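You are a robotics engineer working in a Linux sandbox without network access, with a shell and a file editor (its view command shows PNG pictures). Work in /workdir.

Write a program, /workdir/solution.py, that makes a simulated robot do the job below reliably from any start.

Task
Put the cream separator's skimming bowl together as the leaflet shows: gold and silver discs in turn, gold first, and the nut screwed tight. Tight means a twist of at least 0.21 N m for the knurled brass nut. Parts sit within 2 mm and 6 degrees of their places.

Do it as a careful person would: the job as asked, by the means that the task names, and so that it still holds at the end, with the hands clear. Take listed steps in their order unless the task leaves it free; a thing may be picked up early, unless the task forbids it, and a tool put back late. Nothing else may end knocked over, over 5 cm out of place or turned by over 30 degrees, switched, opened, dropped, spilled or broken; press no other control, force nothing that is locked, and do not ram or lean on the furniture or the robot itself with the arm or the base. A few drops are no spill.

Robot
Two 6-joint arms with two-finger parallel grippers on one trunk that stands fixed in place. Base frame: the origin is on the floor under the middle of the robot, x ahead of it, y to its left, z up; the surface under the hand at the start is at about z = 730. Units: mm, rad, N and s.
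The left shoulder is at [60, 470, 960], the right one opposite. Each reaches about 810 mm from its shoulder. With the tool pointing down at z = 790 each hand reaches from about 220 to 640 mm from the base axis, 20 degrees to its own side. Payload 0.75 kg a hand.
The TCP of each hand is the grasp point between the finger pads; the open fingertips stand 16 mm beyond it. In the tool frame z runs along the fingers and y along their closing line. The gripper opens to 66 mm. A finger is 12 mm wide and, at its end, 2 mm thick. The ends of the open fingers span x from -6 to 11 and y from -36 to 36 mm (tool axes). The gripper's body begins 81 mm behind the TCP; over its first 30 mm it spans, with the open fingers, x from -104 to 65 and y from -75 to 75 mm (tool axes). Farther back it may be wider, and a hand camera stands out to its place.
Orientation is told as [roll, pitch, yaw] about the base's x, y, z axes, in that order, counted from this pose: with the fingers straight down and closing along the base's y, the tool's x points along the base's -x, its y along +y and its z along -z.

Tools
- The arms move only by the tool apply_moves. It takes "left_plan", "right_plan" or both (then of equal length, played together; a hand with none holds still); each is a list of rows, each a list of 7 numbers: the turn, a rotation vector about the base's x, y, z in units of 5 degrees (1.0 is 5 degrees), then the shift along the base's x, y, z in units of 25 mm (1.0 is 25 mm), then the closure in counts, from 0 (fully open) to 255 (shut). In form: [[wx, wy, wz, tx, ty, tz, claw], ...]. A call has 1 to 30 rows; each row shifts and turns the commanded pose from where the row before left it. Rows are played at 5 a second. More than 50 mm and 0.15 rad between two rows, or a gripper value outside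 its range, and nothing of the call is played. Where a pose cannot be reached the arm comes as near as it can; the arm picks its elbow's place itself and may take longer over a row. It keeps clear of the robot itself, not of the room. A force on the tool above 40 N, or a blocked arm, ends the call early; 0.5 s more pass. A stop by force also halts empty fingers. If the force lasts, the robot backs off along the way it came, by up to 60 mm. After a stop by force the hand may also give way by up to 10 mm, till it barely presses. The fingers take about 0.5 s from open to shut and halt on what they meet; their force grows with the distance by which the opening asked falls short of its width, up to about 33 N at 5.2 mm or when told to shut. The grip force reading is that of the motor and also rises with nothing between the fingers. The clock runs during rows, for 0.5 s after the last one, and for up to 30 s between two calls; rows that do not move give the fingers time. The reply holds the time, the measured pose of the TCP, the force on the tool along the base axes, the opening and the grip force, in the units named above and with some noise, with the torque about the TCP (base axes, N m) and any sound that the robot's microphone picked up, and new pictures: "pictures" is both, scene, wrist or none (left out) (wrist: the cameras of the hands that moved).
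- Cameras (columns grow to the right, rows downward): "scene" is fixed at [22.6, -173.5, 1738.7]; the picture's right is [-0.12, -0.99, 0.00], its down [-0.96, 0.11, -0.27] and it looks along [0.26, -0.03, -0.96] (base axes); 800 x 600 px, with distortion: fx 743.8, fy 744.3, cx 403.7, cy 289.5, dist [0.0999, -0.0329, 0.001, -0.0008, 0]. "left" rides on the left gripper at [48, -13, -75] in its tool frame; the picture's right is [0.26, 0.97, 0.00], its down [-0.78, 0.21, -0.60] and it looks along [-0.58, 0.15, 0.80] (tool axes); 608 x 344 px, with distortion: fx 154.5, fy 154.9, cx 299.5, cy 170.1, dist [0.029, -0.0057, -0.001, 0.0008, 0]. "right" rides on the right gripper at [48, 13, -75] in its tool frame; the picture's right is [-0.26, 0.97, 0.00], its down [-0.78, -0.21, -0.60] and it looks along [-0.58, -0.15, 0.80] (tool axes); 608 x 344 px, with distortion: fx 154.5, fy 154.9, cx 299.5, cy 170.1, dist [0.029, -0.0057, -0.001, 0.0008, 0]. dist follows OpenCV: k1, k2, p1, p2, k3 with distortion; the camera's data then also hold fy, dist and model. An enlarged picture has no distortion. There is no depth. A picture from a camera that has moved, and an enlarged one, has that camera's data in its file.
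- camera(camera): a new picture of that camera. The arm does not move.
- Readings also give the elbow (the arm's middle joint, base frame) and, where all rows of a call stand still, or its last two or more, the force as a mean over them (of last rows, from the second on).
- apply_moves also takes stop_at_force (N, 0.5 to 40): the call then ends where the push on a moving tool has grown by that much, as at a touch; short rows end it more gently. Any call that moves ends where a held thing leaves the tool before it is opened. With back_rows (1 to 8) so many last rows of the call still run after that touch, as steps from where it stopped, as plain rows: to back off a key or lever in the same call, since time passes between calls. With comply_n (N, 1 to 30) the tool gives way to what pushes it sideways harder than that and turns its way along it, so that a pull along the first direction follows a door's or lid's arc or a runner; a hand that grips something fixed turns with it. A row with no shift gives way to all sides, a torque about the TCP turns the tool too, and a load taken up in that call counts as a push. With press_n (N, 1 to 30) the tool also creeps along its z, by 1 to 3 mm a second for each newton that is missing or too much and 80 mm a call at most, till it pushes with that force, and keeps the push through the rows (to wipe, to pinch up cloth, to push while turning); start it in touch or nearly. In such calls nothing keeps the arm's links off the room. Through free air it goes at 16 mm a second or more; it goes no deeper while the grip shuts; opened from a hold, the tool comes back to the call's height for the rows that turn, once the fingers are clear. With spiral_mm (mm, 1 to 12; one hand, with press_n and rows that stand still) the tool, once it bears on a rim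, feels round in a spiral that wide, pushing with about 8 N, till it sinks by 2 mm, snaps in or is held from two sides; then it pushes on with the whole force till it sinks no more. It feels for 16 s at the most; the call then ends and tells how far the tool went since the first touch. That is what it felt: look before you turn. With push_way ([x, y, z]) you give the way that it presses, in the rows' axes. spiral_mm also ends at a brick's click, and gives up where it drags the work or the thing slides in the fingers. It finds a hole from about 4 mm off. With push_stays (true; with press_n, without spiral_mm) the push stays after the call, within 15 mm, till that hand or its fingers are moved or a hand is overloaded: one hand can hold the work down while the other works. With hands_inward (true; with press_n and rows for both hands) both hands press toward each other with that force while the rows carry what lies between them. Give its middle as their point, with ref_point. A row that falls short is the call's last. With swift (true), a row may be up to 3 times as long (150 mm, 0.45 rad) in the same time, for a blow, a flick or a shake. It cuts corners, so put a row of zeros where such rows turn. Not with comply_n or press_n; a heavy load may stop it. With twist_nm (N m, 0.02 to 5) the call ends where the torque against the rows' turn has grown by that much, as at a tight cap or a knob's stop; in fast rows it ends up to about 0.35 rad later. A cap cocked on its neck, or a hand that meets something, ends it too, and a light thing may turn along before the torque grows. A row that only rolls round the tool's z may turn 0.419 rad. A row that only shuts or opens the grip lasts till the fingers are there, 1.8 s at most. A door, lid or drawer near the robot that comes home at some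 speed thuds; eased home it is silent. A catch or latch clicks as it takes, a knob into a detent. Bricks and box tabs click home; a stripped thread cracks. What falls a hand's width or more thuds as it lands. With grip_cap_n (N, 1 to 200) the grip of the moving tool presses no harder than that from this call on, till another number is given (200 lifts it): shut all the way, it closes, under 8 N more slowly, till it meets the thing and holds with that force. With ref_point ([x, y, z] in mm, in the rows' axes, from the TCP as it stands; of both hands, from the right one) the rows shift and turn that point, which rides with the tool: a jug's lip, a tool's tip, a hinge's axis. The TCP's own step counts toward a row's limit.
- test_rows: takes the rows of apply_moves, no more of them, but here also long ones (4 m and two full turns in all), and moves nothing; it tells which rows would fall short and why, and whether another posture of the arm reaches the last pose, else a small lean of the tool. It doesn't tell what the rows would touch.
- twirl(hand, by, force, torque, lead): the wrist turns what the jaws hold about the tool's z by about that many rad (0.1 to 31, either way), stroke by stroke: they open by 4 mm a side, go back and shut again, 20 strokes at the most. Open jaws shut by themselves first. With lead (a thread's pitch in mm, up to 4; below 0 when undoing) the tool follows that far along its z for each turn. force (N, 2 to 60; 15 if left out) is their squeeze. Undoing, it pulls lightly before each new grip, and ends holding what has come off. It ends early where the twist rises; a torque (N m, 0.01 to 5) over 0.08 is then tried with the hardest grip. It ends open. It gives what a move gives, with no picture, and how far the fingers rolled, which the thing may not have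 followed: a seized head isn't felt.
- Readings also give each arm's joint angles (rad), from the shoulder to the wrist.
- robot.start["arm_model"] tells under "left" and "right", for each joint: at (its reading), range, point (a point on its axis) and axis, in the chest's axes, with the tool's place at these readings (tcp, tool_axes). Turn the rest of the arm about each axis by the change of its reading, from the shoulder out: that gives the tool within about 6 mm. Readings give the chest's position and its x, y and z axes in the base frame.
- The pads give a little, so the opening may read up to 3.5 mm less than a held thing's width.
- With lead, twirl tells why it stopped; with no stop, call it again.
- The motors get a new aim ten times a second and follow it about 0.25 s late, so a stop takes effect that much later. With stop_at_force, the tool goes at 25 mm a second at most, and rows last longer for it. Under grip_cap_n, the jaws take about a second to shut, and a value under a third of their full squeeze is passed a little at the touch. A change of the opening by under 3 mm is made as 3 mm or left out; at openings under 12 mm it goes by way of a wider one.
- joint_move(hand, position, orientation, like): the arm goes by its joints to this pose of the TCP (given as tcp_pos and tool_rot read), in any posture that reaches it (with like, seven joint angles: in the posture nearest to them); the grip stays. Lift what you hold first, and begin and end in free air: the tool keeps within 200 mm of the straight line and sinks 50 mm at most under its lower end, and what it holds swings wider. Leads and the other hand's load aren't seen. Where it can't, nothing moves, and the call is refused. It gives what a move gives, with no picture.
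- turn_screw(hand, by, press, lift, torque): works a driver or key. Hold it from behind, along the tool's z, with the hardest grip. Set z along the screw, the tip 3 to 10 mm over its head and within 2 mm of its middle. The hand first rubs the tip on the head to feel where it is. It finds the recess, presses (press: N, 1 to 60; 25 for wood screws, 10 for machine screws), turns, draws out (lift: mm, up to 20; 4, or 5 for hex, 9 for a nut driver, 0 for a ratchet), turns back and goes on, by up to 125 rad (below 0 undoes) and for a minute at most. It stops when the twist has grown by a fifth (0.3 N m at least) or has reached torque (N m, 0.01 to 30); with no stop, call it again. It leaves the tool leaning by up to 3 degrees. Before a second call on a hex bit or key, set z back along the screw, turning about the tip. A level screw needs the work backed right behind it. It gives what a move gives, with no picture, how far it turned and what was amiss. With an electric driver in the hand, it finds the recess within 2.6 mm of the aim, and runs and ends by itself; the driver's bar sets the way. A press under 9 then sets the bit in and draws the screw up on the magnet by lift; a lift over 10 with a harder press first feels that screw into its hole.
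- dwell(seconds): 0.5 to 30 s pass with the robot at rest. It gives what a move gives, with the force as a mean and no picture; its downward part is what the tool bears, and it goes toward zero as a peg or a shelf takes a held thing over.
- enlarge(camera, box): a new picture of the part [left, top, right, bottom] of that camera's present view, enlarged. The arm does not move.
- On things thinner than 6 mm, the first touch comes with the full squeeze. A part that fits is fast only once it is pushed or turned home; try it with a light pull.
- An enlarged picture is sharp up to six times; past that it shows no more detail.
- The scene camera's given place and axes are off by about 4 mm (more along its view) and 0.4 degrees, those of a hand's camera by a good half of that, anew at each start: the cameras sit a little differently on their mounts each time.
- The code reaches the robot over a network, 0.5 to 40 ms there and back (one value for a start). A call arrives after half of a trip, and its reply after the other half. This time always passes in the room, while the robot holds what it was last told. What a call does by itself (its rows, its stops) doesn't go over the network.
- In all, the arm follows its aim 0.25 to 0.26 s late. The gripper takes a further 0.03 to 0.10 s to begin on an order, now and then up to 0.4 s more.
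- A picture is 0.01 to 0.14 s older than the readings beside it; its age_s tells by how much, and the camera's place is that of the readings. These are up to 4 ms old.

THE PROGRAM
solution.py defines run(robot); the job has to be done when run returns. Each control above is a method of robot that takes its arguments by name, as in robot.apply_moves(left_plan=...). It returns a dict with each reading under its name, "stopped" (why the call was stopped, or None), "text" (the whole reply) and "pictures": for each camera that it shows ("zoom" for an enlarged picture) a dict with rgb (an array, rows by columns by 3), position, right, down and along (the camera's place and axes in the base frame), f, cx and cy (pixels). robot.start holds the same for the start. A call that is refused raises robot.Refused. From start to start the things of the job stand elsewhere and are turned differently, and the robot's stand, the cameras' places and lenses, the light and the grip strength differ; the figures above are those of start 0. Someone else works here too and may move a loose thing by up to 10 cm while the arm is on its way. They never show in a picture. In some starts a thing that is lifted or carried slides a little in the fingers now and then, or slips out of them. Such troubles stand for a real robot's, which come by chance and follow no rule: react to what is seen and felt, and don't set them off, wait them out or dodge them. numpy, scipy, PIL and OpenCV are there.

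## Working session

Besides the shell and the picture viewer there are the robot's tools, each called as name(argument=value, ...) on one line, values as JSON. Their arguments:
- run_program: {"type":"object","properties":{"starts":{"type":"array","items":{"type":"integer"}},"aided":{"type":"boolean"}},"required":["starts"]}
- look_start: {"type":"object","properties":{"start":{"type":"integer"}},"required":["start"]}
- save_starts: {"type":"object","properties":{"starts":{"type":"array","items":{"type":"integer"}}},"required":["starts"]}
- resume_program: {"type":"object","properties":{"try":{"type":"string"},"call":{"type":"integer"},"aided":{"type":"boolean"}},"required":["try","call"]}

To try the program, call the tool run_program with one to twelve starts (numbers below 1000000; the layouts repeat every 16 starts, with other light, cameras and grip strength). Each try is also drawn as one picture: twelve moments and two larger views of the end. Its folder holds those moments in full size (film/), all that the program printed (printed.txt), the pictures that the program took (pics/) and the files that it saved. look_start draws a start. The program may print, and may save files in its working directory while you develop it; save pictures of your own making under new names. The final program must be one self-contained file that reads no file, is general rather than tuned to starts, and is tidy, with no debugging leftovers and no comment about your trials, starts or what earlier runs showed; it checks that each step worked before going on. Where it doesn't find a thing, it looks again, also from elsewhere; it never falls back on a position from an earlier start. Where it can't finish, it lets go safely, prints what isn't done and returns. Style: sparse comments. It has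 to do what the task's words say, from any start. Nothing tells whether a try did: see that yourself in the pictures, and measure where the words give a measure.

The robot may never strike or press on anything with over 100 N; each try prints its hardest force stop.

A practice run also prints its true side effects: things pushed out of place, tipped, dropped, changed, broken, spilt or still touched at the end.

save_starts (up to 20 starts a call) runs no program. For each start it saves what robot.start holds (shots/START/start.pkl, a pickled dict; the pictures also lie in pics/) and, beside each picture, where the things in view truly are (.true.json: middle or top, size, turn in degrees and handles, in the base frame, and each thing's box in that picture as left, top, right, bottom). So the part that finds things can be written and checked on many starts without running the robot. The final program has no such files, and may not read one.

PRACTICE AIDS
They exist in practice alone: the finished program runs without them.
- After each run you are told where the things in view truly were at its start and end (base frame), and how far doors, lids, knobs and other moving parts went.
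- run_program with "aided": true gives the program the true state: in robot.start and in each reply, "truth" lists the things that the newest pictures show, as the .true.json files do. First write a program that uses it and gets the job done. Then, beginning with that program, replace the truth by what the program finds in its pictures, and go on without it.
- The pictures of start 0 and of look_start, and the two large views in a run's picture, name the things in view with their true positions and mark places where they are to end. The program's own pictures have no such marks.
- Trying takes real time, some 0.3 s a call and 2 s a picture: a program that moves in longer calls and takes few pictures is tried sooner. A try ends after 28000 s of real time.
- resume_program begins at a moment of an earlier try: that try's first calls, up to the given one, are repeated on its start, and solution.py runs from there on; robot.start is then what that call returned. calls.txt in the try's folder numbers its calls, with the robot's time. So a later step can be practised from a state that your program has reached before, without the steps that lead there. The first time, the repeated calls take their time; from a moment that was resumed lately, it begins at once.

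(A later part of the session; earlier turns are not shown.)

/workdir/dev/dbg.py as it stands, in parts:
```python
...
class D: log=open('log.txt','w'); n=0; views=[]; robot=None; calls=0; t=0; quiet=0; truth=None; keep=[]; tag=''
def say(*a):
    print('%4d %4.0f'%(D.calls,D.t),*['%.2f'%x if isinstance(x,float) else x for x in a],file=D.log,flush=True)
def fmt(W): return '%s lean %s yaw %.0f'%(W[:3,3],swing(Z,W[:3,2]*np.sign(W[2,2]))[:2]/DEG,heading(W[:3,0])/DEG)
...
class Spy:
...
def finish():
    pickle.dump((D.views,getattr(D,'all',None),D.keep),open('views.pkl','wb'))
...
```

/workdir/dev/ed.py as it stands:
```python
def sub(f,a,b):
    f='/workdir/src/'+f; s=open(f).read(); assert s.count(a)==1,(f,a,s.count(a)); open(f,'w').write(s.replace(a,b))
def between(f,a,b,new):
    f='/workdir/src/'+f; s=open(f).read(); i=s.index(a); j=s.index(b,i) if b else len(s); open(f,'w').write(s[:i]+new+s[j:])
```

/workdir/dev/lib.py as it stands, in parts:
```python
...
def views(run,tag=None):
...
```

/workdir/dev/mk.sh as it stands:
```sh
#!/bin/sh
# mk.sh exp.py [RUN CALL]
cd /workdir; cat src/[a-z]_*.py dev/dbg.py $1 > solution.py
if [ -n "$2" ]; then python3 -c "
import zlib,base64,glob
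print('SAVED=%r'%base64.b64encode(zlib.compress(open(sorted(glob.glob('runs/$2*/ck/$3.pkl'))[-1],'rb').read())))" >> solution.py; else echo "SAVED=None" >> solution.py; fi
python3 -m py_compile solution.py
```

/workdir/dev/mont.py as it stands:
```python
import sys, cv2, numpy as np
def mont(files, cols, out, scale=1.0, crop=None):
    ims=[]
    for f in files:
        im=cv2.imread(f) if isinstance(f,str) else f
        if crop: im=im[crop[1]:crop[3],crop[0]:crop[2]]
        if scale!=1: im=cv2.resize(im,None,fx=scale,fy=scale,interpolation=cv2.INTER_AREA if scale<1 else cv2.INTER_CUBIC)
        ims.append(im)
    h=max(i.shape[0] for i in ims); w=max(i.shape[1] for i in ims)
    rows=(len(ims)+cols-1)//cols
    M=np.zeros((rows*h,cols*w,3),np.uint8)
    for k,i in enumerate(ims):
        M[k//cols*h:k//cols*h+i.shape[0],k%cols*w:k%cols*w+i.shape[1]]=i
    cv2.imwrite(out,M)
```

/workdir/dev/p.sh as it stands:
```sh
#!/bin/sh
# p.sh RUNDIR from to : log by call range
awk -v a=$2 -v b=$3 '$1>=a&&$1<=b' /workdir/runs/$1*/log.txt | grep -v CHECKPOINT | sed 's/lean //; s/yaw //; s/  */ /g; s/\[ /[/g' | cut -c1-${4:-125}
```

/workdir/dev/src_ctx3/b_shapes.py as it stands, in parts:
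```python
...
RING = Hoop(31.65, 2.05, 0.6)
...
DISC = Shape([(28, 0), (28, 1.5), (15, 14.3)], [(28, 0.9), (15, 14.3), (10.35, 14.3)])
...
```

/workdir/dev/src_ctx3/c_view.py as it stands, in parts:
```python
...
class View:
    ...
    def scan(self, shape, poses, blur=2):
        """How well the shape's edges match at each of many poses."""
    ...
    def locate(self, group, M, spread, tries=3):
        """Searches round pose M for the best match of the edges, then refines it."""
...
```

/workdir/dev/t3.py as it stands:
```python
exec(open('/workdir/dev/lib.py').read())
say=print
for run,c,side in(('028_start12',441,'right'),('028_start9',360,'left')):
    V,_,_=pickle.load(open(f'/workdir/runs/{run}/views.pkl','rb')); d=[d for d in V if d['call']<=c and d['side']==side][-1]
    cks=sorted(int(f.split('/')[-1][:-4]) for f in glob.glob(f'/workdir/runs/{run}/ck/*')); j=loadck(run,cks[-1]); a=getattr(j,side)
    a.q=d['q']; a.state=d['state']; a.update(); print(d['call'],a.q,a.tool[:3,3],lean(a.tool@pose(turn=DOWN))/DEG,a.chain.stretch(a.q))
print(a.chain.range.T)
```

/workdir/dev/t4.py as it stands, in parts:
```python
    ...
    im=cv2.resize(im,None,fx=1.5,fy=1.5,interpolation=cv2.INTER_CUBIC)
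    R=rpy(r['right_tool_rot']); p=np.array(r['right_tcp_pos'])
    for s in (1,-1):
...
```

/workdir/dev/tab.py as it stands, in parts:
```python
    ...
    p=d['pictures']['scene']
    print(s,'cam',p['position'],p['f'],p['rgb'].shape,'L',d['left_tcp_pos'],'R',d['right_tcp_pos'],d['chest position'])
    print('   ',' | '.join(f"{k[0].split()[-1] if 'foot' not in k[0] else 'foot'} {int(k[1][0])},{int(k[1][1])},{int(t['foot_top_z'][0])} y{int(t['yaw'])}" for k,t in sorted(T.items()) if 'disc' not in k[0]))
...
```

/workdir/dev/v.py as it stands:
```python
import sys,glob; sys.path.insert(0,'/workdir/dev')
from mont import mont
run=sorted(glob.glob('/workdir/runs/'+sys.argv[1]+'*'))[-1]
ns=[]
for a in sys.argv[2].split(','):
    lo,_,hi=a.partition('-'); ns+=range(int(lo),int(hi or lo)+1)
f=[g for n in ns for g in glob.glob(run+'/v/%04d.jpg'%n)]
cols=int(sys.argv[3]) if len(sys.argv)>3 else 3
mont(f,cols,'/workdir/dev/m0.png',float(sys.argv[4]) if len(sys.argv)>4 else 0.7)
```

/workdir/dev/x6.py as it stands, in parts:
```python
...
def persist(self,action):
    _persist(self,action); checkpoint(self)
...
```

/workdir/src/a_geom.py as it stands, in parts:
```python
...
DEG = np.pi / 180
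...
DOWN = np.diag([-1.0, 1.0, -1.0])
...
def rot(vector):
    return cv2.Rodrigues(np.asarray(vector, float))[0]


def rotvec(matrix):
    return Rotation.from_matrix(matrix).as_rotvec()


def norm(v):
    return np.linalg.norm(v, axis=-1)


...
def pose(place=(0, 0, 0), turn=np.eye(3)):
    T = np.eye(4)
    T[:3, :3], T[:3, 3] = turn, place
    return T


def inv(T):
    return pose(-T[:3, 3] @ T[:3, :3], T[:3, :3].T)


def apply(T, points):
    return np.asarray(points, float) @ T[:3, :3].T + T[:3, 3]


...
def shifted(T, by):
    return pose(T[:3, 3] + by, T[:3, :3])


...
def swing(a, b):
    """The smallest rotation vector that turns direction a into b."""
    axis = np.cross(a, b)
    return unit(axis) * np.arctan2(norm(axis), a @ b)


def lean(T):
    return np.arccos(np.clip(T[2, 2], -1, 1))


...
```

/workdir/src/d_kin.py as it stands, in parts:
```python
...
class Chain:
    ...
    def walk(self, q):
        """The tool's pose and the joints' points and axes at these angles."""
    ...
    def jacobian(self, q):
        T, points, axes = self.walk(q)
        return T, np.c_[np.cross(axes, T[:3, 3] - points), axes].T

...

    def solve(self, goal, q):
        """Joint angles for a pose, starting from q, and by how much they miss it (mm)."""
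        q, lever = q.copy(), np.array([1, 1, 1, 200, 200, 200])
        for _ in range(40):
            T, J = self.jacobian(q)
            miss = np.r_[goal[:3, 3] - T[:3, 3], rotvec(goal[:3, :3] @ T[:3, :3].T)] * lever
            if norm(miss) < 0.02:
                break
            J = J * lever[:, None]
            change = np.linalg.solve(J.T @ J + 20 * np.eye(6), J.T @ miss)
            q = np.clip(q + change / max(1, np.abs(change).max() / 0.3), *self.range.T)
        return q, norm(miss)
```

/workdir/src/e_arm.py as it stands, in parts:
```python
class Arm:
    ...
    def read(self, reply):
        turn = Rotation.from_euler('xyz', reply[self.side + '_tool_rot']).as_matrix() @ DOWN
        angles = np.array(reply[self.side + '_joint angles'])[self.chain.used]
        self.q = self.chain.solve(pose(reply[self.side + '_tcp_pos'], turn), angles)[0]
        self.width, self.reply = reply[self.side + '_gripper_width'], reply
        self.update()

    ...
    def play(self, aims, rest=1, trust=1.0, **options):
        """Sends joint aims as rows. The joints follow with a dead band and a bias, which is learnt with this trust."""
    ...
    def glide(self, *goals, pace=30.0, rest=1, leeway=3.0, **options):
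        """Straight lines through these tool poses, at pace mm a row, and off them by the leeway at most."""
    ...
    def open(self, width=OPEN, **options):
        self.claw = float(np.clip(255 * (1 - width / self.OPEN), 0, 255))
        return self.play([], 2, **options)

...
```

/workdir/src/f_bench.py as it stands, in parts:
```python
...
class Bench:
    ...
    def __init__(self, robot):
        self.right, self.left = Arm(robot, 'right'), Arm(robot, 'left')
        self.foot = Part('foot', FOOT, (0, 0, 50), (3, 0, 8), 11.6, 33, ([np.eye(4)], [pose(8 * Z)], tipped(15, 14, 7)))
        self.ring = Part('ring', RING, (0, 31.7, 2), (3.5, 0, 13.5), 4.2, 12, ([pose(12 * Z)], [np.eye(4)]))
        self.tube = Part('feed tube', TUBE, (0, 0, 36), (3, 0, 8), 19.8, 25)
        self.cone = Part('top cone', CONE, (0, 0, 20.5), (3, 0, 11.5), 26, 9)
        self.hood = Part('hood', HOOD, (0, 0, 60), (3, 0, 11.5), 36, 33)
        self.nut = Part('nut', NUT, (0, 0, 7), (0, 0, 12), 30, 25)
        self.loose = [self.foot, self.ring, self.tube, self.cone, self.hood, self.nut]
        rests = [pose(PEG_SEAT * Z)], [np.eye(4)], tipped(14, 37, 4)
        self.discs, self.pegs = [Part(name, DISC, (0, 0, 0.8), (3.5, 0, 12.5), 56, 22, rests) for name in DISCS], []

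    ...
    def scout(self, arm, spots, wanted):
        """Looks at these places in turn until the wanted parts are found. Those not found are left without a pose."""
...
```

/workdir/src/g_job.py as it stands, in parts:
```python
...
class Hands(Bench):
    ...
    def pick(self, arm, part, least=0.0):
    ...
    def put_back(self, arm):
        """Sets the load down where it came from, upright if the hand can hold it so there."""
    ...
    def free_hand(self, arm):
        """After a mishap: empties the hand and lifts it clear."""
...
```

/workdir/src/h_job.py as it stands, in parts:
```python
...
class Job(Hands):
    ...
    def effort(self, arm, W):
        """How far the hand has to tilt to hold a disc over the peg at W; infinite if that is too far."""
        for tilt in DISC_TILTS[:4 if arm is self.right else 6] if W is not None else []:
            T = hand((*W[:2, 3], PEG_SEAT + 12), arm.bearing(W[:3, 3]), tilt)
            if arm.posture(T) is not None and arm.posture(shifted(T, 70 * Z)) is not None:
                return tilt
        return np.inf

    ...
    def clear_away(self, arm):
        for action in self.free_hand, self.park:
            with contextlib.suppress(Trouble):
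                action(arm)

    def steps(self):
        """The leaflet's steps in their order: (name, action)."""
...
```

```bash
cd /workdir; python3 dev/v.py 028_start12 134 1 0.8; grep -E "END.* [0-9]{3}\.[0-9] " runs/028_start12/log.txt | cut -c1-100; grep -E "STEP (finding|foot)|SCOUT" runs/028_start12/log.txt | cut -c1-60
```

```text
 380  617 END 1.79 silver disc [-57.7 156.1  23.6] lean [-0.3  0.3] yaw -60 [-1.9, 2.5, 4.0]
 407  651 END 1.94 gold disc [-147.1  243.7   23.2] lean [0.2 0.1] yaw -61 [-1.7, 3.9, 10.3]
   0    0 STEP finding the parts
  31   70 SCOUT right 8 foot [ 51 -66   3   9] 0.86; ring [ 
  32   73 STEP finding the holder from the left
  44   92 STEP finding the discs
  56  178 SCOUT left 6 gold [ 28 332  23   0] 0.97; gold [-5
  57  192 STEP foot
```

View /workdir/dev/m0.png

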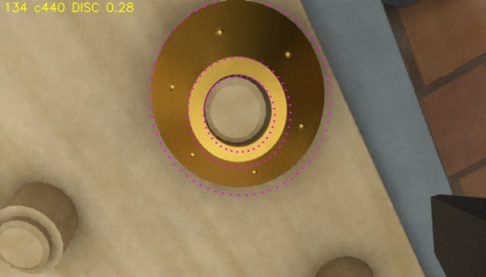

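```bash
cd /workdir; python3 - <<'EOF'
import sys; sys.path.insert(0,'dev')
from ed import *
f='d_kin.py'
between(f,"    def solve",None,'''    def solve(self, goal, q, limited=True):
        """Joint angles for a pose, starting from q, and by how much they miss it (mm)."""
        low, high = self.range.T if limited else (-np.inf, np.inf)
        q, lever = np.clip(q, low, high), np.array([1, 1, 1, 200, 200, 200])
        for _ in range(40):
            T, J = self.jacobian(q)
            miss = np.r_[goal[:3, 3] - T[:3, 3], rotvec(goal[:3, :3] @ T[:3, :3].T)] * lever
            J = J * lever[:, None]
            for _ in range(2):
                change = np.linalg.solve(J.T @ J + 20 * np.eye(6), J.T @ miss)
                J[:, (q <= low) & (change < 0) | (q >= high) & (change > 0)] = 0
            if norm(miss) < 0.02 or norm(change) < 1e-5:
                break
            q = np.clip(q + change / max(1, np.abs(change).max() / 0.3), low, high)
        return q, norm(miss)
''')
sub('e_arm.py',"turn), angles)[0]","turn), angles, False)[0]")
EOF
cat >> dev/t3.py <<'EOF'
for dz in (0,30,80,130):
    q,m=a.chain.solve(inv(a.base)@shifted(a.tool,dz*Z),a.angles); T=a.base@a.chain.walk(q)[0]; print(dz,round(m,1),q,T[:3,3],lean(T@pose(turn=DOWN))/DEG)
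EOF
python3 dev/t3.py | tail -4
```

```text
0 0.0 [ 1.02  1.13  0.54 -0.02  1.48 -0.79] [-39.01 119.25  72.9 ] 1.4242846172721941
30 0.0 [ 1.02  1.11  0.48 -0.02  1.56 -0.79] [-39.01 119.25 102.9 ] 1.4241725010119046
80 5.2 [ 1.02  1.04  0.46 -0.02  1.64 -0.8 ] [-40.86 122.36 152.14] 1.3829856089704482
130 13.9 [ 1.02  0.96  0.46 -0.02  1.69 -0.8 ] [-43.9  127.47 200.08] 2.5525974520268395
```

```bash
cd /workdir; cat > dev/x7.py <<'EOF'


def run(robot):
    robot=Spy(robot); rng=np.random.default_rng(int(abs(robot.start['right_tcp_pos'][0]*10+robot.start['left_tcp_pos'][1]*100)))
    try:
        b=Job(robot)
        for n,a in b.steps()[:3]: b.persist(a)
        a=b.right
        near=[d for d in b.discs if b.effort(a,d.W)<np.inf][:3]
        for part in [b.hood,b.nut,b.cone,b.tube,b.ring,b.foot]+near:
            try:
                b.pick(a,part); h=rng.uniform(15,100); W0=part.origin
                a.glide(shifted(a.tool,h*Z),leeway=60); a.open(min(66,a.width+5)); z=(a.tool@a.held)[2,3]-W0[2,3]
                a.open(0) if 0 else None; a.play([],6); a.claw=255
                try: a.play([],4)
                except Slipped: pass
                b.free_hand(a); p=part.last; ok='lost'
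                try:
                    b.scout(a,[p]+b.TILES[:5],[part]) if part.shape is not DISC else b.scout(a,[p,p+[40,0,0],p-[40,0,0]],[part])
                    base=apply(inv(a.base),p); key={'foot':'foot','ring':'ring','top cone':'top cone','feed tube':'tube','hood':'hood','nut':'nut'}.get(part.name,part.name[:4])
                    T=[t for t in D.truth if key in t['name'] and 'rest' not in t['name'] and ('disc' not in t['name'] or 1)]
                    T=[t for t in T if part.shape is not DISC or norm(np.array(t['centre'][:2])-base[:2])<60 or t['tilt'] or abs(t['centre'][2]-760)>2]
                    info=[(np.round(np.array(t['centre'])-[*base[:2],730]).astype(int).tolist(),t['tilt']) for t in T]
                    if part.W is not None:
                        ok='found '+fmt(part.W); b.pick(a,part); ok+=' picked'; b.put_back(a); ok+=' back'
                except Trouble as e: ok+=' TROUBLE %s'%e; b.free_hand(a)
                say('DROP',part.name,'h%.0f'%z,info,ok)
            except Trouble as e: say('DROP',part.name,'TROUBLE',e); b.free_hand(a)
        b.clear_away(a)
    except Exception: traceback.print_exc()
    finish()
EOF
dev/mk.sh dev/x7.py
```

```text
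(no output)
```

run_program(starts=[8,11,13,14], aided=true)

```text
start 8: the program ran to its end; ended at 709 s after 431 calls; force stops 0; side effects: none; picture: runs/029_start8/film.png
truly, at the start (base frame, mm): bowl foot with spindle middle [287.0, -113.0, 779.0], turned 8.0 degrees; red sealing ring middle [319.0, -308.0, 744.0], turned -111.0 degrees; feed tube middle [284.0, -525.0, 757.0], turned -146.0 degrees; gold cone disc middle [368.0, 87.0, 760.0], turned -93.0 degrees; silver cone disc middle [276.0, 6.0, 760.0], turned -93.0 degrees; gold cone disc middle [287.0, 179.0, 760.0], turned -93.0 degrees; silver cone disc middle [455.0, 82.0, 760.0], turned -93.0 degrees; gold cone disc middle [363.0, 1.0, 760.0], turned -93.0 degrees; silver cone disc middle [373.0, 174.0, 760.0], turned -93.0 degrees; gold cone disc middle [450.0, -5.0, 760.0], turned -93.0 degrees; silver cone disc middle [281.0, 93.0, 760.0], turned -93.0 degrees; gold cone disc middle [460.0, 169.0, 760.0], turned -93.0 degrees; white top cone middle [322.0, -429.0, 743.0], turned -115.0 degrees; bowl hood middle [433.0, -435.0, 763.0], turned 43.0 degrees; knurled brass nut middle [486.0, -543.0, 737.0], turned -33.0 degrees; pegged seal rest middle [319.0, -308.0, 739.0], turned -111.0 degrees
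truly, at the end (base frame, mm): bowl foot with spindle middle [289.0, -82.0, 778.0], turned 0.0 degrees; red sealing ring middle [325.0, -304.0, 744.0], turned -105.0 degrees; feed tube middle [256.0, -526.0, 757.0], turned -148.0 degrees; gold cone disc middle [373.0, 87.0, 760.0], turned -93.0 degrees; silver cone disc middle [283.0, 3.0, 760.0], turned -93.0 degrees; gold cone disc middle [289.0, 176.0, 760.0], turned -92.0 degrees; silver cone disc middle [460.0, 83.0, 760.0], turned -92.0 degrees; gold cone disc middle [373.0, -2.0, 762.0], turned -134.0 degrees; silver cone disc middle [376.0, 173.0, 760.0], turned -92.0 degrees; gold cone disc middle [456.0, -4.0, 760.0], turned -93.0 degrees; silver cone disc middle [287.0, 90.0, 760.0], turned -88.0 degrees; gold cone disc middle [463.0, 170.0, 760.0], turned -92.0 degrees; white top cone middle [333.0, -429.0, 743.0], turned -109.0 degrees; bowl hood middle [443.0, -422.0, 763.0], turned 64.0 degrees; knurled brass nut middle [496.0, -541.0, 737.0], turned -31.0 degrees; short end board middle [405.0, 395.0, 769.0], turned -90.0 degrees

start 11: the program ran to its end; ended at 452 s after 261 calls; force stops 0; side effects: none; picture: runs/029_start11/film.png
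truly, at the start (base frame, mm): bowl foot with spindle middle [338.0, -148.0, 779.0], turned -117.0 degrees; red sealing ring middle [287.0, -273.0, 744.0], turned -73.0 degrees; feed tube middle [276.0, -435.0, 757.0], turned -10.0 degrees; gold cone disc middle [365.0, 88.0, 760.0], turned -88.0 degrees; silver cone disc middle [281.0, -2.0, 760.0], turned -88.0 degrees; gold cone disc middle [274.0, 171.0, 760.0], turned -88.0 degrees; silver cone disc middle [452.0, 92.0, 760.0], turned -88.0 degrees; gold cone disc middle [368.0, 1.0, 760.0], turned -88.0 degrees; silver cone disc middle [361.0, 175.0, 760.0], turned -88.0 degrees; gold cone disc middle [455.0, 5.0, 760.0], turned -88.0 degrees; silver cone disc middle [278.0, 85.0, 760.0], turned -88.0 degrees; gold cone disc middle [448.0, 178.0, 760.0], turned -88.0 degrees; white top cone middle [400.0, -410.0, 743.0], turned -38.0 degrees; bowl hood middle [591.0, -523.0, 763.0], turned 65.0 degrees; knurled brass nut middle [257.0, -529.0, 737.0], turned 44.0 degrees; pegged draining board middle [365.0, 88.0, 750.0], turned -88.0 degrees
truly, at the end (base frame, mm): bowl foot with spindle middle [338.0, -148.0, 779.0], turned -117.0 degrees; red sealing ring middle [283.0, -277.0, 744.0], turned -71.0 degrees; feed tube middle [257.0, -480.0, 757.0], turned -11.0 degrees; gold cone disc middle [365.0, 88.0, 760.0], turned -88.0 degrees; silver cone disc middle [281.0, -2.0, 760.0], turned -88.0 degrees; gold cone disc middle [274.0, 171.0, 760.0], turned -88.0 degrees; silver cone disc middle [452.0, 92.0, 760.0], turned -88.0 degrees; gold cone disc middle [368.0, 1.0, 760.0], turned -88.0 degrees; silver cone disc middle [361.0, 175.0, 760.0], turned -88.0 degrees; gold cone disc middle [455.0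, 5.0, 760.0], turned -88.0 degrees; silver cone disc middle [278.0, 85.0, 760.0], turned -88.0 degrees; gold cone disc middle [448.0, 178.0, 760.0], turned -88.0 degrees; white top cone middle [389.0, -426.0, 743.0], turned -36.0 degrees; bowl hood middle [653.0, -545.0, 763.0], turned 46.0 degrees; knurled brass nut middle [260.0, -523.0, 737.0], turned 38.0 degrees; pegged seal rest middle [287.0, -273.0, 739.0], turned -73.0 degrees
Traceback (most recent call last):
  File "solution.py", line 1562, in run
    b.scout(a,[p]+b.TILES[:5],[part]) if part.shape is not DISC else b.scout(a,[p,p+[40,0,0],p-[40,0,0]],[part])
    ~~~~~~~^^^^^^^^^^^^^^^^^^^^^^^^^^
  File "solution.py", line 905, in scout
    spot = np.array([*spot[:2], 15.0])
                      ~~~~^^^^
TypeError: 'NoneType' object is not subscriptable

start 13: the program ran to its end; ended at 604 s after 384 calls; force stops 0; side effects: sb hood on the floor; picture: runs/029_start13/film.png
truly, at the start (base frame, mm): bowl foot with spindle middle [331.0, -415.0, 779.0], turned 92.0 degrees; red sealing ring middle [332.0, -313.0, 744.0], turned -80.0 degrees; feed tube middle [461.0, -420.0, 757.0], turned 10.0 degrees; gold cone disc middle [361.0, 25.0, 760.0], turned -98.0 degrees; silver cone disc middle [263.0, -50.0, 760.0], turned -98.0 degrees; gold cone disc middle [287.0, 122.0, 760.0], turned -98.0 degrees; silver cone disc middle [448.0, 13.0, 760.0], turned -98.0 degrees; gold cone disc middle [350.0, -62.0, 760.0], turned -98.0 degrees; silver cone disc middle [373.0, 111.0, 760.0], turned -98.0 degrees; gold cone disc middle [436.0, -73.0, 760.0], turned -98.0 degrees; silver cone disc middle [275.0, 36.0, 760.0], turned -98.0 degrees; gold cone disc middle [459.0,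 99.0, 760.0], turned -98.0 degrees; white top cone middle [322.0, -178.0, 743.0], turned -84.0 degrees; bowl hood middle [467.0, -506.0, 763.0], turned -175.0 degrees; knurled brass nut middle [250.0, -491.0, 737.0], turned -3.0 degrees; pegged draining board middle [361.0, 25.0, 750.0], turned -98.0 degrees
truly, at the end (base frame, mm): bowl foot with spindle middle [337.0, -416.0, 779.0], turned 90.0 degrees; red sealing ring middle [344.0, -478.0, 732.0], turned -178.0 degrees; feed tube middle [436.0, -422.0, 757.0], turned 10.0 degrees; gold cone disc middle [362.0, 26.0, 760.0], turned -99.0 degrees; silver cone disc middle [263.0, -50.0, 760.0], turned -98.0 degrees; gold cone disc middle [287.0, 123.0, 760.0], turned -99.0 degrees; silver cone disc middle [448.0, 13.0, 760.0], turned -98.0 degrees; gold cone disc middle [350.0, -62.0, 760.0], turned -98.0 degrees; silver cone disc middle [373.0, 110.0, 760.0], turned -98.0 degrees; gold cone disc middle [436.0, -73.0, 760.0], turned -98.0 degrees; silver cone disc middle [275.0, 36.0, 760.0], turned -98.0 degrees; gold cone disc middle [459.0, 99.0, 760.0], turned -98.0 degrees; white top cone middle [330.0, -173.0, 743.0], turned -87.0 degrees; knurled brass nut middle [250.0, -482.0, 737.0], turned -7.0 degrees; short end board middle [405.0, 395.0, 769.0], turned -90.0 degrees; short end board middle [405.0, 335.0, 769.0], turned -90.0 degrees

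start 14: the program ran to its end; ended at 569 s after 352 calls; force stops 4, the hardest at 46 N; side effects: sb hood on the floor; picture: runs/029_start14/film.png
truly, at the start (base frame, mm): bowl foot with spindle middle [493.0, -324.0, 787.0], turned -67.0 degrees; red sealing ring middle [384.0, -338.0, 744.0], turned -88.0 degrees; feed tube middle [526.0, -190.0, 757.0], turned -157.0 degrees; gold cone disc middle [416.0, 25.0, 760.0], turned -81.0 degrees; silver cone disc middle [344.0, -74.0, 760.0], turned -81.0 degrees; gold cone disc middle [317.0, 98.0, 760.0], turned -81.0 degrees; silver cone disc middle [502.0, 39.0, 760.0], turned -81.0 degrees; gold cone disc middle [430.0, -61.0, 760.0], turned -81.0 degrees; silver cone disc middle [403.0, 111.0, 760.0], turned -81.0 degrees; gold cone disc middle [516.0, -47.0, 760.0], turned -81.0 degrees; silver cone disc middle [331.0, 12.0, 760.0], turned -81.0 degrees; gold cone disc middle [489.0, 125.0, 760.0], turned -81.0 degrees; white top cone middle [296.0, -353.0, 743.0], turned -12.0 degrees; bowl hood middle [325.0, -456.0, 763.0], turned -60.0 degrees; knurled brass nut middle [527.0, -514.0, 737.0], turned -119.0 degrees; pegged draining board middle [416.0, 25.0, 750.0], turned -81.0 degrees
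truly, at the end (base frame, mm): bowl foot with spindle middle [460.0, -327.0, 794.0], turned -74.0 degrees; red sealing ring middle [386.0, -339.0, 744.0], turned -90.0 degrees; feed tube middle [529.0, -199.0, 757.0], turned -168.0 degrees; gold cone disc middle [417.0, 25.0, 760.0], turned -81.0 degrees; silver cone disc middle [344.0, -74.0, 760.0], turned -81.0 degrees; gold cone disc middle [317.0, 97.0, 760.0], turned -81.0 degrees; silver cone disc middle [502.0, 39.0, 760.0], turned -81.0 degrees; gold cone disc middle [429.0, -61.0, 760.0], turned -83.0 degrees; silver cone disc middle [403.0, 111.0, 760.0], turned -81.0 degrees; gold cone disc middle [516.0, -47.0, 760.0], turned -81.0 degrees; silver cone disc middle [332.0, 14.0, 761.0], turned -79.0 degrees; gold cone disc middle [489.0, 125.0, 760.0], turned -81.0 degrees; white top cone middle [279.0, -345.0, 743.0], turned -17.0 degrees; bowl hood middle [208.0, -430.0, 33.0], turned -65.0 degrees; knurled brass nut middle [527.0, -505.0, 737.0], turned -121.0 degrees; short end board middle [455.0, 345.0, 769.0], turned -90.0 degrees
```

```bash
cd /workdir; for d in runs/029*; do echo == $d; grep -E "DROP|STOP" $d/log.txt | sed 's/lean //; s/yaw //; s/  */ /g; s/\[ /[/g; s/, /,/g' | cut -c1-190; done; dev/p.sh 029_start11 250 262 | tail -5
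```

```text
== runs/029_start11
 95 223 DROP hood h119 [([0,22,33],0)] found [183.7 -364.1 -1.2] [0.5 -0.2] -0 picked back
 151 303 DROP nut h94 [([1,14,7],0)] found [-148.5 -366.1 -0.7] [-0. 0.1] -0 TROUBLE the nut cannot be made out in the fingers
 192 360 DROP top cone h77 [([-6,-5,13],0)] found [-9.8 -270. -0.2] [0.1 -0.1] -0 picked back
 234 414 DROP feed tube h117 [([-17,-32,27],0)] found [-150.2 -320.2 0.2] [0.3 0.1] 0 picked back
== runs/029_start13
 81 167 DROP hood h93 [([-28,-67,33],0)] found [37.7 -425.1 -0.6] [0.1 -0.4] -0 picked back
 93 181 DROP nut TROUBLE the nut cannot be made out in the fingers
 143 251 DROP top cone h62 [([-8,2,13],0)] found [-84.5 -24.6 0.4] [0.1 -0.3] -0 picked back
 183 301 DROP feed tube h99 [([-34,6,27],0)] found [22.2 -262.7 0.9] [0.1 -0.3] -0 picked back
 223 360 DROP ring h120 [([-7,10,14],0)] found [-68.2 -152.3 10.6] [0. 0.4] 0 TROUBLE the ring cannot be made out in the fingers
 261 414 DROP foot h111 [([-4,6,49],0)] found [-75. -256.6 0.6] [0.1 -0.4] -0 picked back
 304 481 DROP gold disc h90 [([-10,7,30],0)] found [-44.2 183.7 22.4] [0.1 -0.3] -0 picked back
 343 539 DROP silver disc h75 [([-13,6,30],0)] found [-31.9 270. 22.9] [-0. -0.2] 0 picked back
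 382 597 DROP gold disc h44 [([-12,4,30],0)] found [-119.6 282.1 22.7] [-0. -0.] -0 picked back
== runs/029_start14
 80 171 DROP hood h109 [([-108,85,-697],90)] lost
 93 186 DROP nut TROUBLE the nut cannot be made out in the fingers
 140 252 DROP top cone h121 [([-5,2,13],0)] found [-163.9 -147.1 -0.1] [0.1 -0.4] -0 picked back
 180 304 DROP feed tube h96 [([-9,-7,27],0)] found [66.6 5.5 1.1] [0.2 -0.2] -0 picked back
 207 349 STOP apply_moves stopped in row 5 (right hand): the force on the tool passed its limit at 46 N (the readings are from after the stop); the commanded pose is now the measured one
 210 352 STOP apply_moves stopped in row 3 (right hand): the force on the tool passed its limit at 42 N (the readings are from after the stop); the commanded pose is now the measured one
 212 354 STOP apply_moves stopped in row 2 (right hand): the force on the tool passed its limit at 46 N (the readings are from after the stop); the commanded pose is now the measured one
 214 356 STOP apply_moves stopped in row 2 (right hand): the force on the tool passed its limit at 45 N (the readings are from after the stop); the commanded pose is now the measured one
 238 394 DROP ring h108 [([-10,3,14],0)] found [-71.8 -130.9 10.6] [0.1 0.4] 0 picked back
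 261 425 DROP foot h53 [([-10,3,14],0)] lost TROUBLE the right arm does not follow
 262 430 DROP gold disc TROUBLE the right arm does not follow
 304 494 DROP silver disc h46 [([-9,3,30],0)] found [-126.1 221.3 23.6] [0.1 -0.3] -0 picked back
 348 561 DROP gold disc h110 [([-12,1,31],33)] found [-27.6 149. 26.5] [-12.6 30.3] -4 TROUBLE the gold disc cannot be made out in the fingers
== runs/029_start8
 83 183 DROP hood h128 [([-13,-12,33],0)] found [11. -282.6 -1.3] [-0.1 -0.4] 0 picked back
 99 202 DROP nut TROUBLE the nut cannot be made out in the fingers
 158 284 DROP top cone h84 [([14,-2,13],0)] found [-77.3 -270.7 -1. ] [-0.2 -0.4] 0 picked back
 198 336 DROP feed tube h51 [([-20,-2,27],0)] found [-150.2 -365.7 -1. ] [-0.3 -0.4] 0 picked back
 238 394 DROP ring h69 [([5,-6,14],0)] found [-83.9 -147.6 9.3] [0.1 0.6] 0 picked back
 279 453 DROP foot h73 [([9,-5,49],0)] found [-119.6 44.8 0.5] [0.4 0. ] -0 picked back
 344 572 DROP gold disc h72 [([9,-6,32],35)] found [-40.1 161.2 26.1] [32.2 5.9] 2 TROUBLE the gold disc could not be picked up
 385 637 DROP gold disc h102 [([10,-8,30],0),([10,-96,32],34)] found [-28.2 247. 23.8] [0.3 -2.4] 0 picked back
 429 702 DROP silver disc h97 [([9,-8,30],0)] found [-116.5 250. 23.6] [0.2 -0.5] -0 picked back
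```

```bash
cd /workdir
dev/p.sh 029_start8 84 96 110 | tail -9; echo; dev/p.sh 029_start14 195 216 110 | grep -v TEXT | head -12; echo; dev/p.sh 029_start14 250 261 150 | tail -6; echo; dev/p.sh 029_start13 206 223 110 | tail -9
```

```text
 85 186 v22 NUT m 0.56 n 106 [79.7 -385.5 -0.8] [0. 0.1] -15 d [-0.9 -0.4 -0.9]
 87 189 v23 NUT m 0.80 n 107 [80.8 -385.6 -2.7] [0.2 0.1] -15 d [1.1 -0.1 -2. ]
 89 190 v24 NUT m 0.76 n 107 [81. -385.7 -2. ] [0.2 -0. ] -15 d [0.2 -0.1 0.7]
 95 197 AT nut [1.6 -1.3 1.4]
 96 199 GRIP nut 28.60 22.50

 202 336 SCOUT right 1 ring [-72 -131 11 0] 0.87;
 204 339 v53 RING m 0.82 n 144 [-72.4 -131.1 10.8] [0.4 0.3] 30 d [-0.5 -0.2 0.2]
 206 348 v54 RING m 0.80 n 101 [-73.7 -131.4 11. ] [-0. -0.4] -99 d [-1.3 -0.3 0.1]
 207 349 STOP apply_moves stopped in row 5 (right hand): the force on the tool passed its limit at 46 N (the r
 208 349 v55 RING m 0.78 n 89 [-73.9 -131. 10.9] [-0.1 -0. ] -99 d [-0.2 0.4 -0. ]
 210 352 STOP apply_moves stopped in row 3 (right hand): the force on the tool passed its limit at 42 N (the r
 212 354 STOP apply_moves stopped in row 2 (right hand): the force on the tool passed its limit at 46 N (the r
 214 356 STOP apply_moves stopped in row 2 (right hand): the force on the tool passed its limit at 45 N (the r
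 214 356 AT ring [-4.2 -13.6 34.7]
 215 357 GRIP ring 0.00 0.00
 215 357 NOTE empty grip ring 0.00

 251 412 v63 FOOT m 0.82 n 193 [39.7 -110.3 80.4] [0.4 -1.3] -163 d [-0.3 0.1 0.2]
 251 412 HELD [3.2 -0.4 57. ] [0.4 1. ] -178 [-1.4 -1.3 22.7]
 261 425 DROP foot h53 [([-10, 3, 14], 0)] lost TROUBLE the right arm does not follow

 208 342 v50 RING m 0.75 n 100 [-69. -152.3 11.3] [0.1 -0. ] 90 d [-0.5 1.3 0.7]
 210 344 v51 RING m 0.77 n 94 [-69.1 -152.2 11.4] [0.1 -0.1] 90 d [-0.1 0.1 0. ]
 213 347 AT ring [1.4 -0.1 -0.1]
 214 349 GRIP ring 3.20 11.50
 217 352 v52 RING m 0.27 n 61 [-95.2 -149.6 46.3] [-1.6 -15. ] -90 d [0.6 3. 1.4]
 217 352 v53 RING m 0.37 n 60 [-95.6 -150. 45.6] [-13. -17.4] -93 d [0.3 -0.5 0.4]
 217 352 v54 RING m 0.39 n 62 [-96.7 -150.6 46.2] [-19.2 -16.4] -95 d [-0.3 -0.2 -0.4]
 217 352 v55 RING m 0.38 n 59 [-96.8 -150.3 48.4] [-10.3 -17.1] -93 d [-0. 0.2 -0. ]
 223 360 DROP ring h120 [([-7, 10, 14], 0)] found [-68.2 -152.3 10.6] [0. 0.4] 0 TROUBLE the ring cannot be ma
```

```bash
cd /workdir; dev/p.sh 029_start8 97 99 110 | head -4; python3 - <<'EOF'
import cv2,numpy as np
def g(r,n): return cv2.resize(cv2.imread(f'runs/029_start{r}/v/{n:04d}.jpg'),None,fx=.7,fy=.7)
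f=cv2.imread('runs/029_start14/film.png'); 
a=np.hstack([g(8,25),g(13,52),g(13,54)]); b=np.hstack([g(14,54),g(14,55),g(14,63)])
cv2.imwrite('dev/m0.png',np.vstack([a,b]))
EOF
sed -n '250,262p' runs/029_start14/calls.txt | tr '\n' ';'; ls runs/029_start14/film
```

```text
 99 202 v25 NUT m 0.14 n 93 [80.2 -380.3 33.3] [-0.4 0.4] 167 d [-0.3 0.7 -0.3]
 99 202 v26 NUT m 0.24 n 87 [85.1 -382.2 35.2] [7.3 34.3] 167 d [-0.1 -0.2 0.1]
 99 202 v27 NUT m 0.24 n 87 [84.6 -382.2 35.4] [6.7 31.8] 167 d [-0.5 -0.2 0. ]
 99 202 v28 NUT m 0.25 n 87 [84. -381.8 36.3] [6.8 32.1] 167 d [0.1 -0.1 0.2]
250 411.5 s apply_moves;251 411.5 s enlarge;252 412.6 s apply_moves;253 413.5 s apply_moves;254 415.2 s apply_moves;255 416.7 s apply_moves;256 417.9 s apply_moves;257 419.0 s apply_moves;258 419.9 s apply_moves;259 421.2 s apply_moves;260 424.0 s apply_moves;261 424.9 s apply_moves;262 429.5 s apply_moves;00_0s.png
01_33s.png
02_54s.png
03_89s.png
04_132s.png
05_171s.png
06_203s.png
07_256s.png
08_318s.png
09_399s.png
10_475s.png
11_569s.png
```

View /workdir/dev/m0.png

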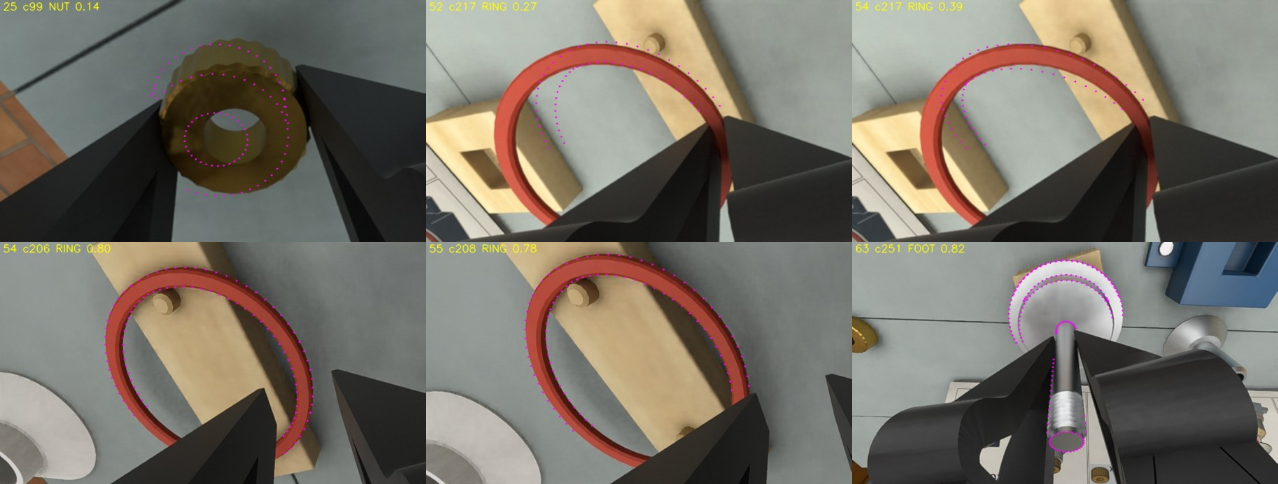

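```bash
cd /workdir; cat > dev/t4.py <<'EOF'
exec(open('/workdir/dev/lib.py').read())
say=print
V,tr,_=pickle.load(open('/workdir/runs/029_start14/views.pkl','rb'))
for d in V:
    if d['call'] in(204,206,208,251,264,265,266,267): T=d['camera']@inv(d['eye']); print(d['call'],d['q'],T[:3,3],'x',T[:3,0],'z',T[:3,2])
d=[d for d in V if d['call']==208][0]; T=d['camera']@inv(d['eye'])
print('spindle top in tool',apply(inv(T),(40,-110,107)),'state',d['state'][8:])
V,_=views('029_start13'); v=[v for v in V if v.d['call']==217][0]
pinch=pose((3.5,0,13.5)); sits=inv(pinch)@v.d['held']; back=inv(v.d['eye'])@pinch
P=np.array([back@pose((0,y,0),rot(a*DEG*X)@rot(b*DEG*Y)) for a in np.arange(-30,31,2.5) for b in np.arange(-20,21,2.5) for y in(-3,-1.5,0,1.5,3)])
for k in np.argsort(-v.scan(RING,P@sits))[:2]:
    f=v.locate([(RING,sits)],P[k],[1.5,1,1.5,.07,.05,.015],3); H=v.d['eye']@f.M@sits; print(f.match,H[:3,3],swing(Z,-H[:3,2])/DEG,'prior',v.d['held'][:3,3],swing(Z,-v.d['held'][:3,2])/DEG)
EOF
python3 dev/t4.py; grep -h -A0 "HELD \[.* -\?[23][0-9]\.[0-9] *[12][0-9]" runs/028*/log.txt | cut -c10-70
```

```text
204 [ 0.69  0.19  2.02 -0.26  1.02  0.38] [-101.47  -73.36  140.5 ] x [-0.87 -0.5   0.  ] z [ 0.12 -0.21 -0.97]
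206 [0.27 0.57 1.73 0.13 1.09 1.96] [ -28.77 -134.7    57.29] x [ 0.12  0.99 -0.01] z [-0.24  0.02 -0.97]
208 [0.23 0.56 1.75 0.15 1.03 1.96] [ -18.49 -147.97   53.42] x [0.18 0.98 0.02] z [-0.2   0.06 -0.98]
251 [0.32 0.57 1.58 0.03 1.   0.08] [  42.72 -109.56   88.28] x [-0.96 -0.29 -0.01] z [ 0.01  0.   -1.  ]
267 [1.05 0.8  0.97 0.01 1.39 0.06] [-127.49  218.44  138.15] x [-0.5  -0.87 -0.  ] z [ 0.01 -0.01 -1.  ]
spindle top in tool [ 49.09  38.77 -61.81] state [ 460.97 -214.25  730.54   -0.02]
0.7295705513091496 [  2.98 -32.59  13.3 ] [ 5.4  -8.64  0.  ] prior [  4.91 -27.61  23.84] [-15.11   0.04   0.  ]
0.6680206624391986 [  3.01 -32.73  12.98] [  5.98 -10.81   0.  ] prior [  4.91 -27.61  23.84] [-15.11   0.04   0.  ]
 HELD [  3.2 -30.6  21.9] lean [-13.   1.] yaw 180 [ 1.1 -0.8

 HELD [  3.6 -30.1  21.4] lean [-12.   -0.5] yaw 180 [ 1.6 -1

 HELD [  2.8 -30.5  20.8] lean [-12.6   0.5] yaw -180 [ 2. -0

 HELD [  3.5 -30.1  22.6] lean [-13.2   0.4] yaw 180 [ 1.4 -2

 HELD [  3.7 -30.6  21.1] lean [-10.2   0. ] yaw -179 [ 1.1 -

 HELD [  3.7 -30.5  21.9] lean [-12.    0.3] yaw -180 [ 1.  -

 HELD [ 2.8 29.9 20.8] lean [14.2 -0.5] yaw -180 [-0.9 -0.7 3

 HELD [  3.1 -30.4  20.5] lean [-11.6   0.3] yaw 179 [ 0.5 -0
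```

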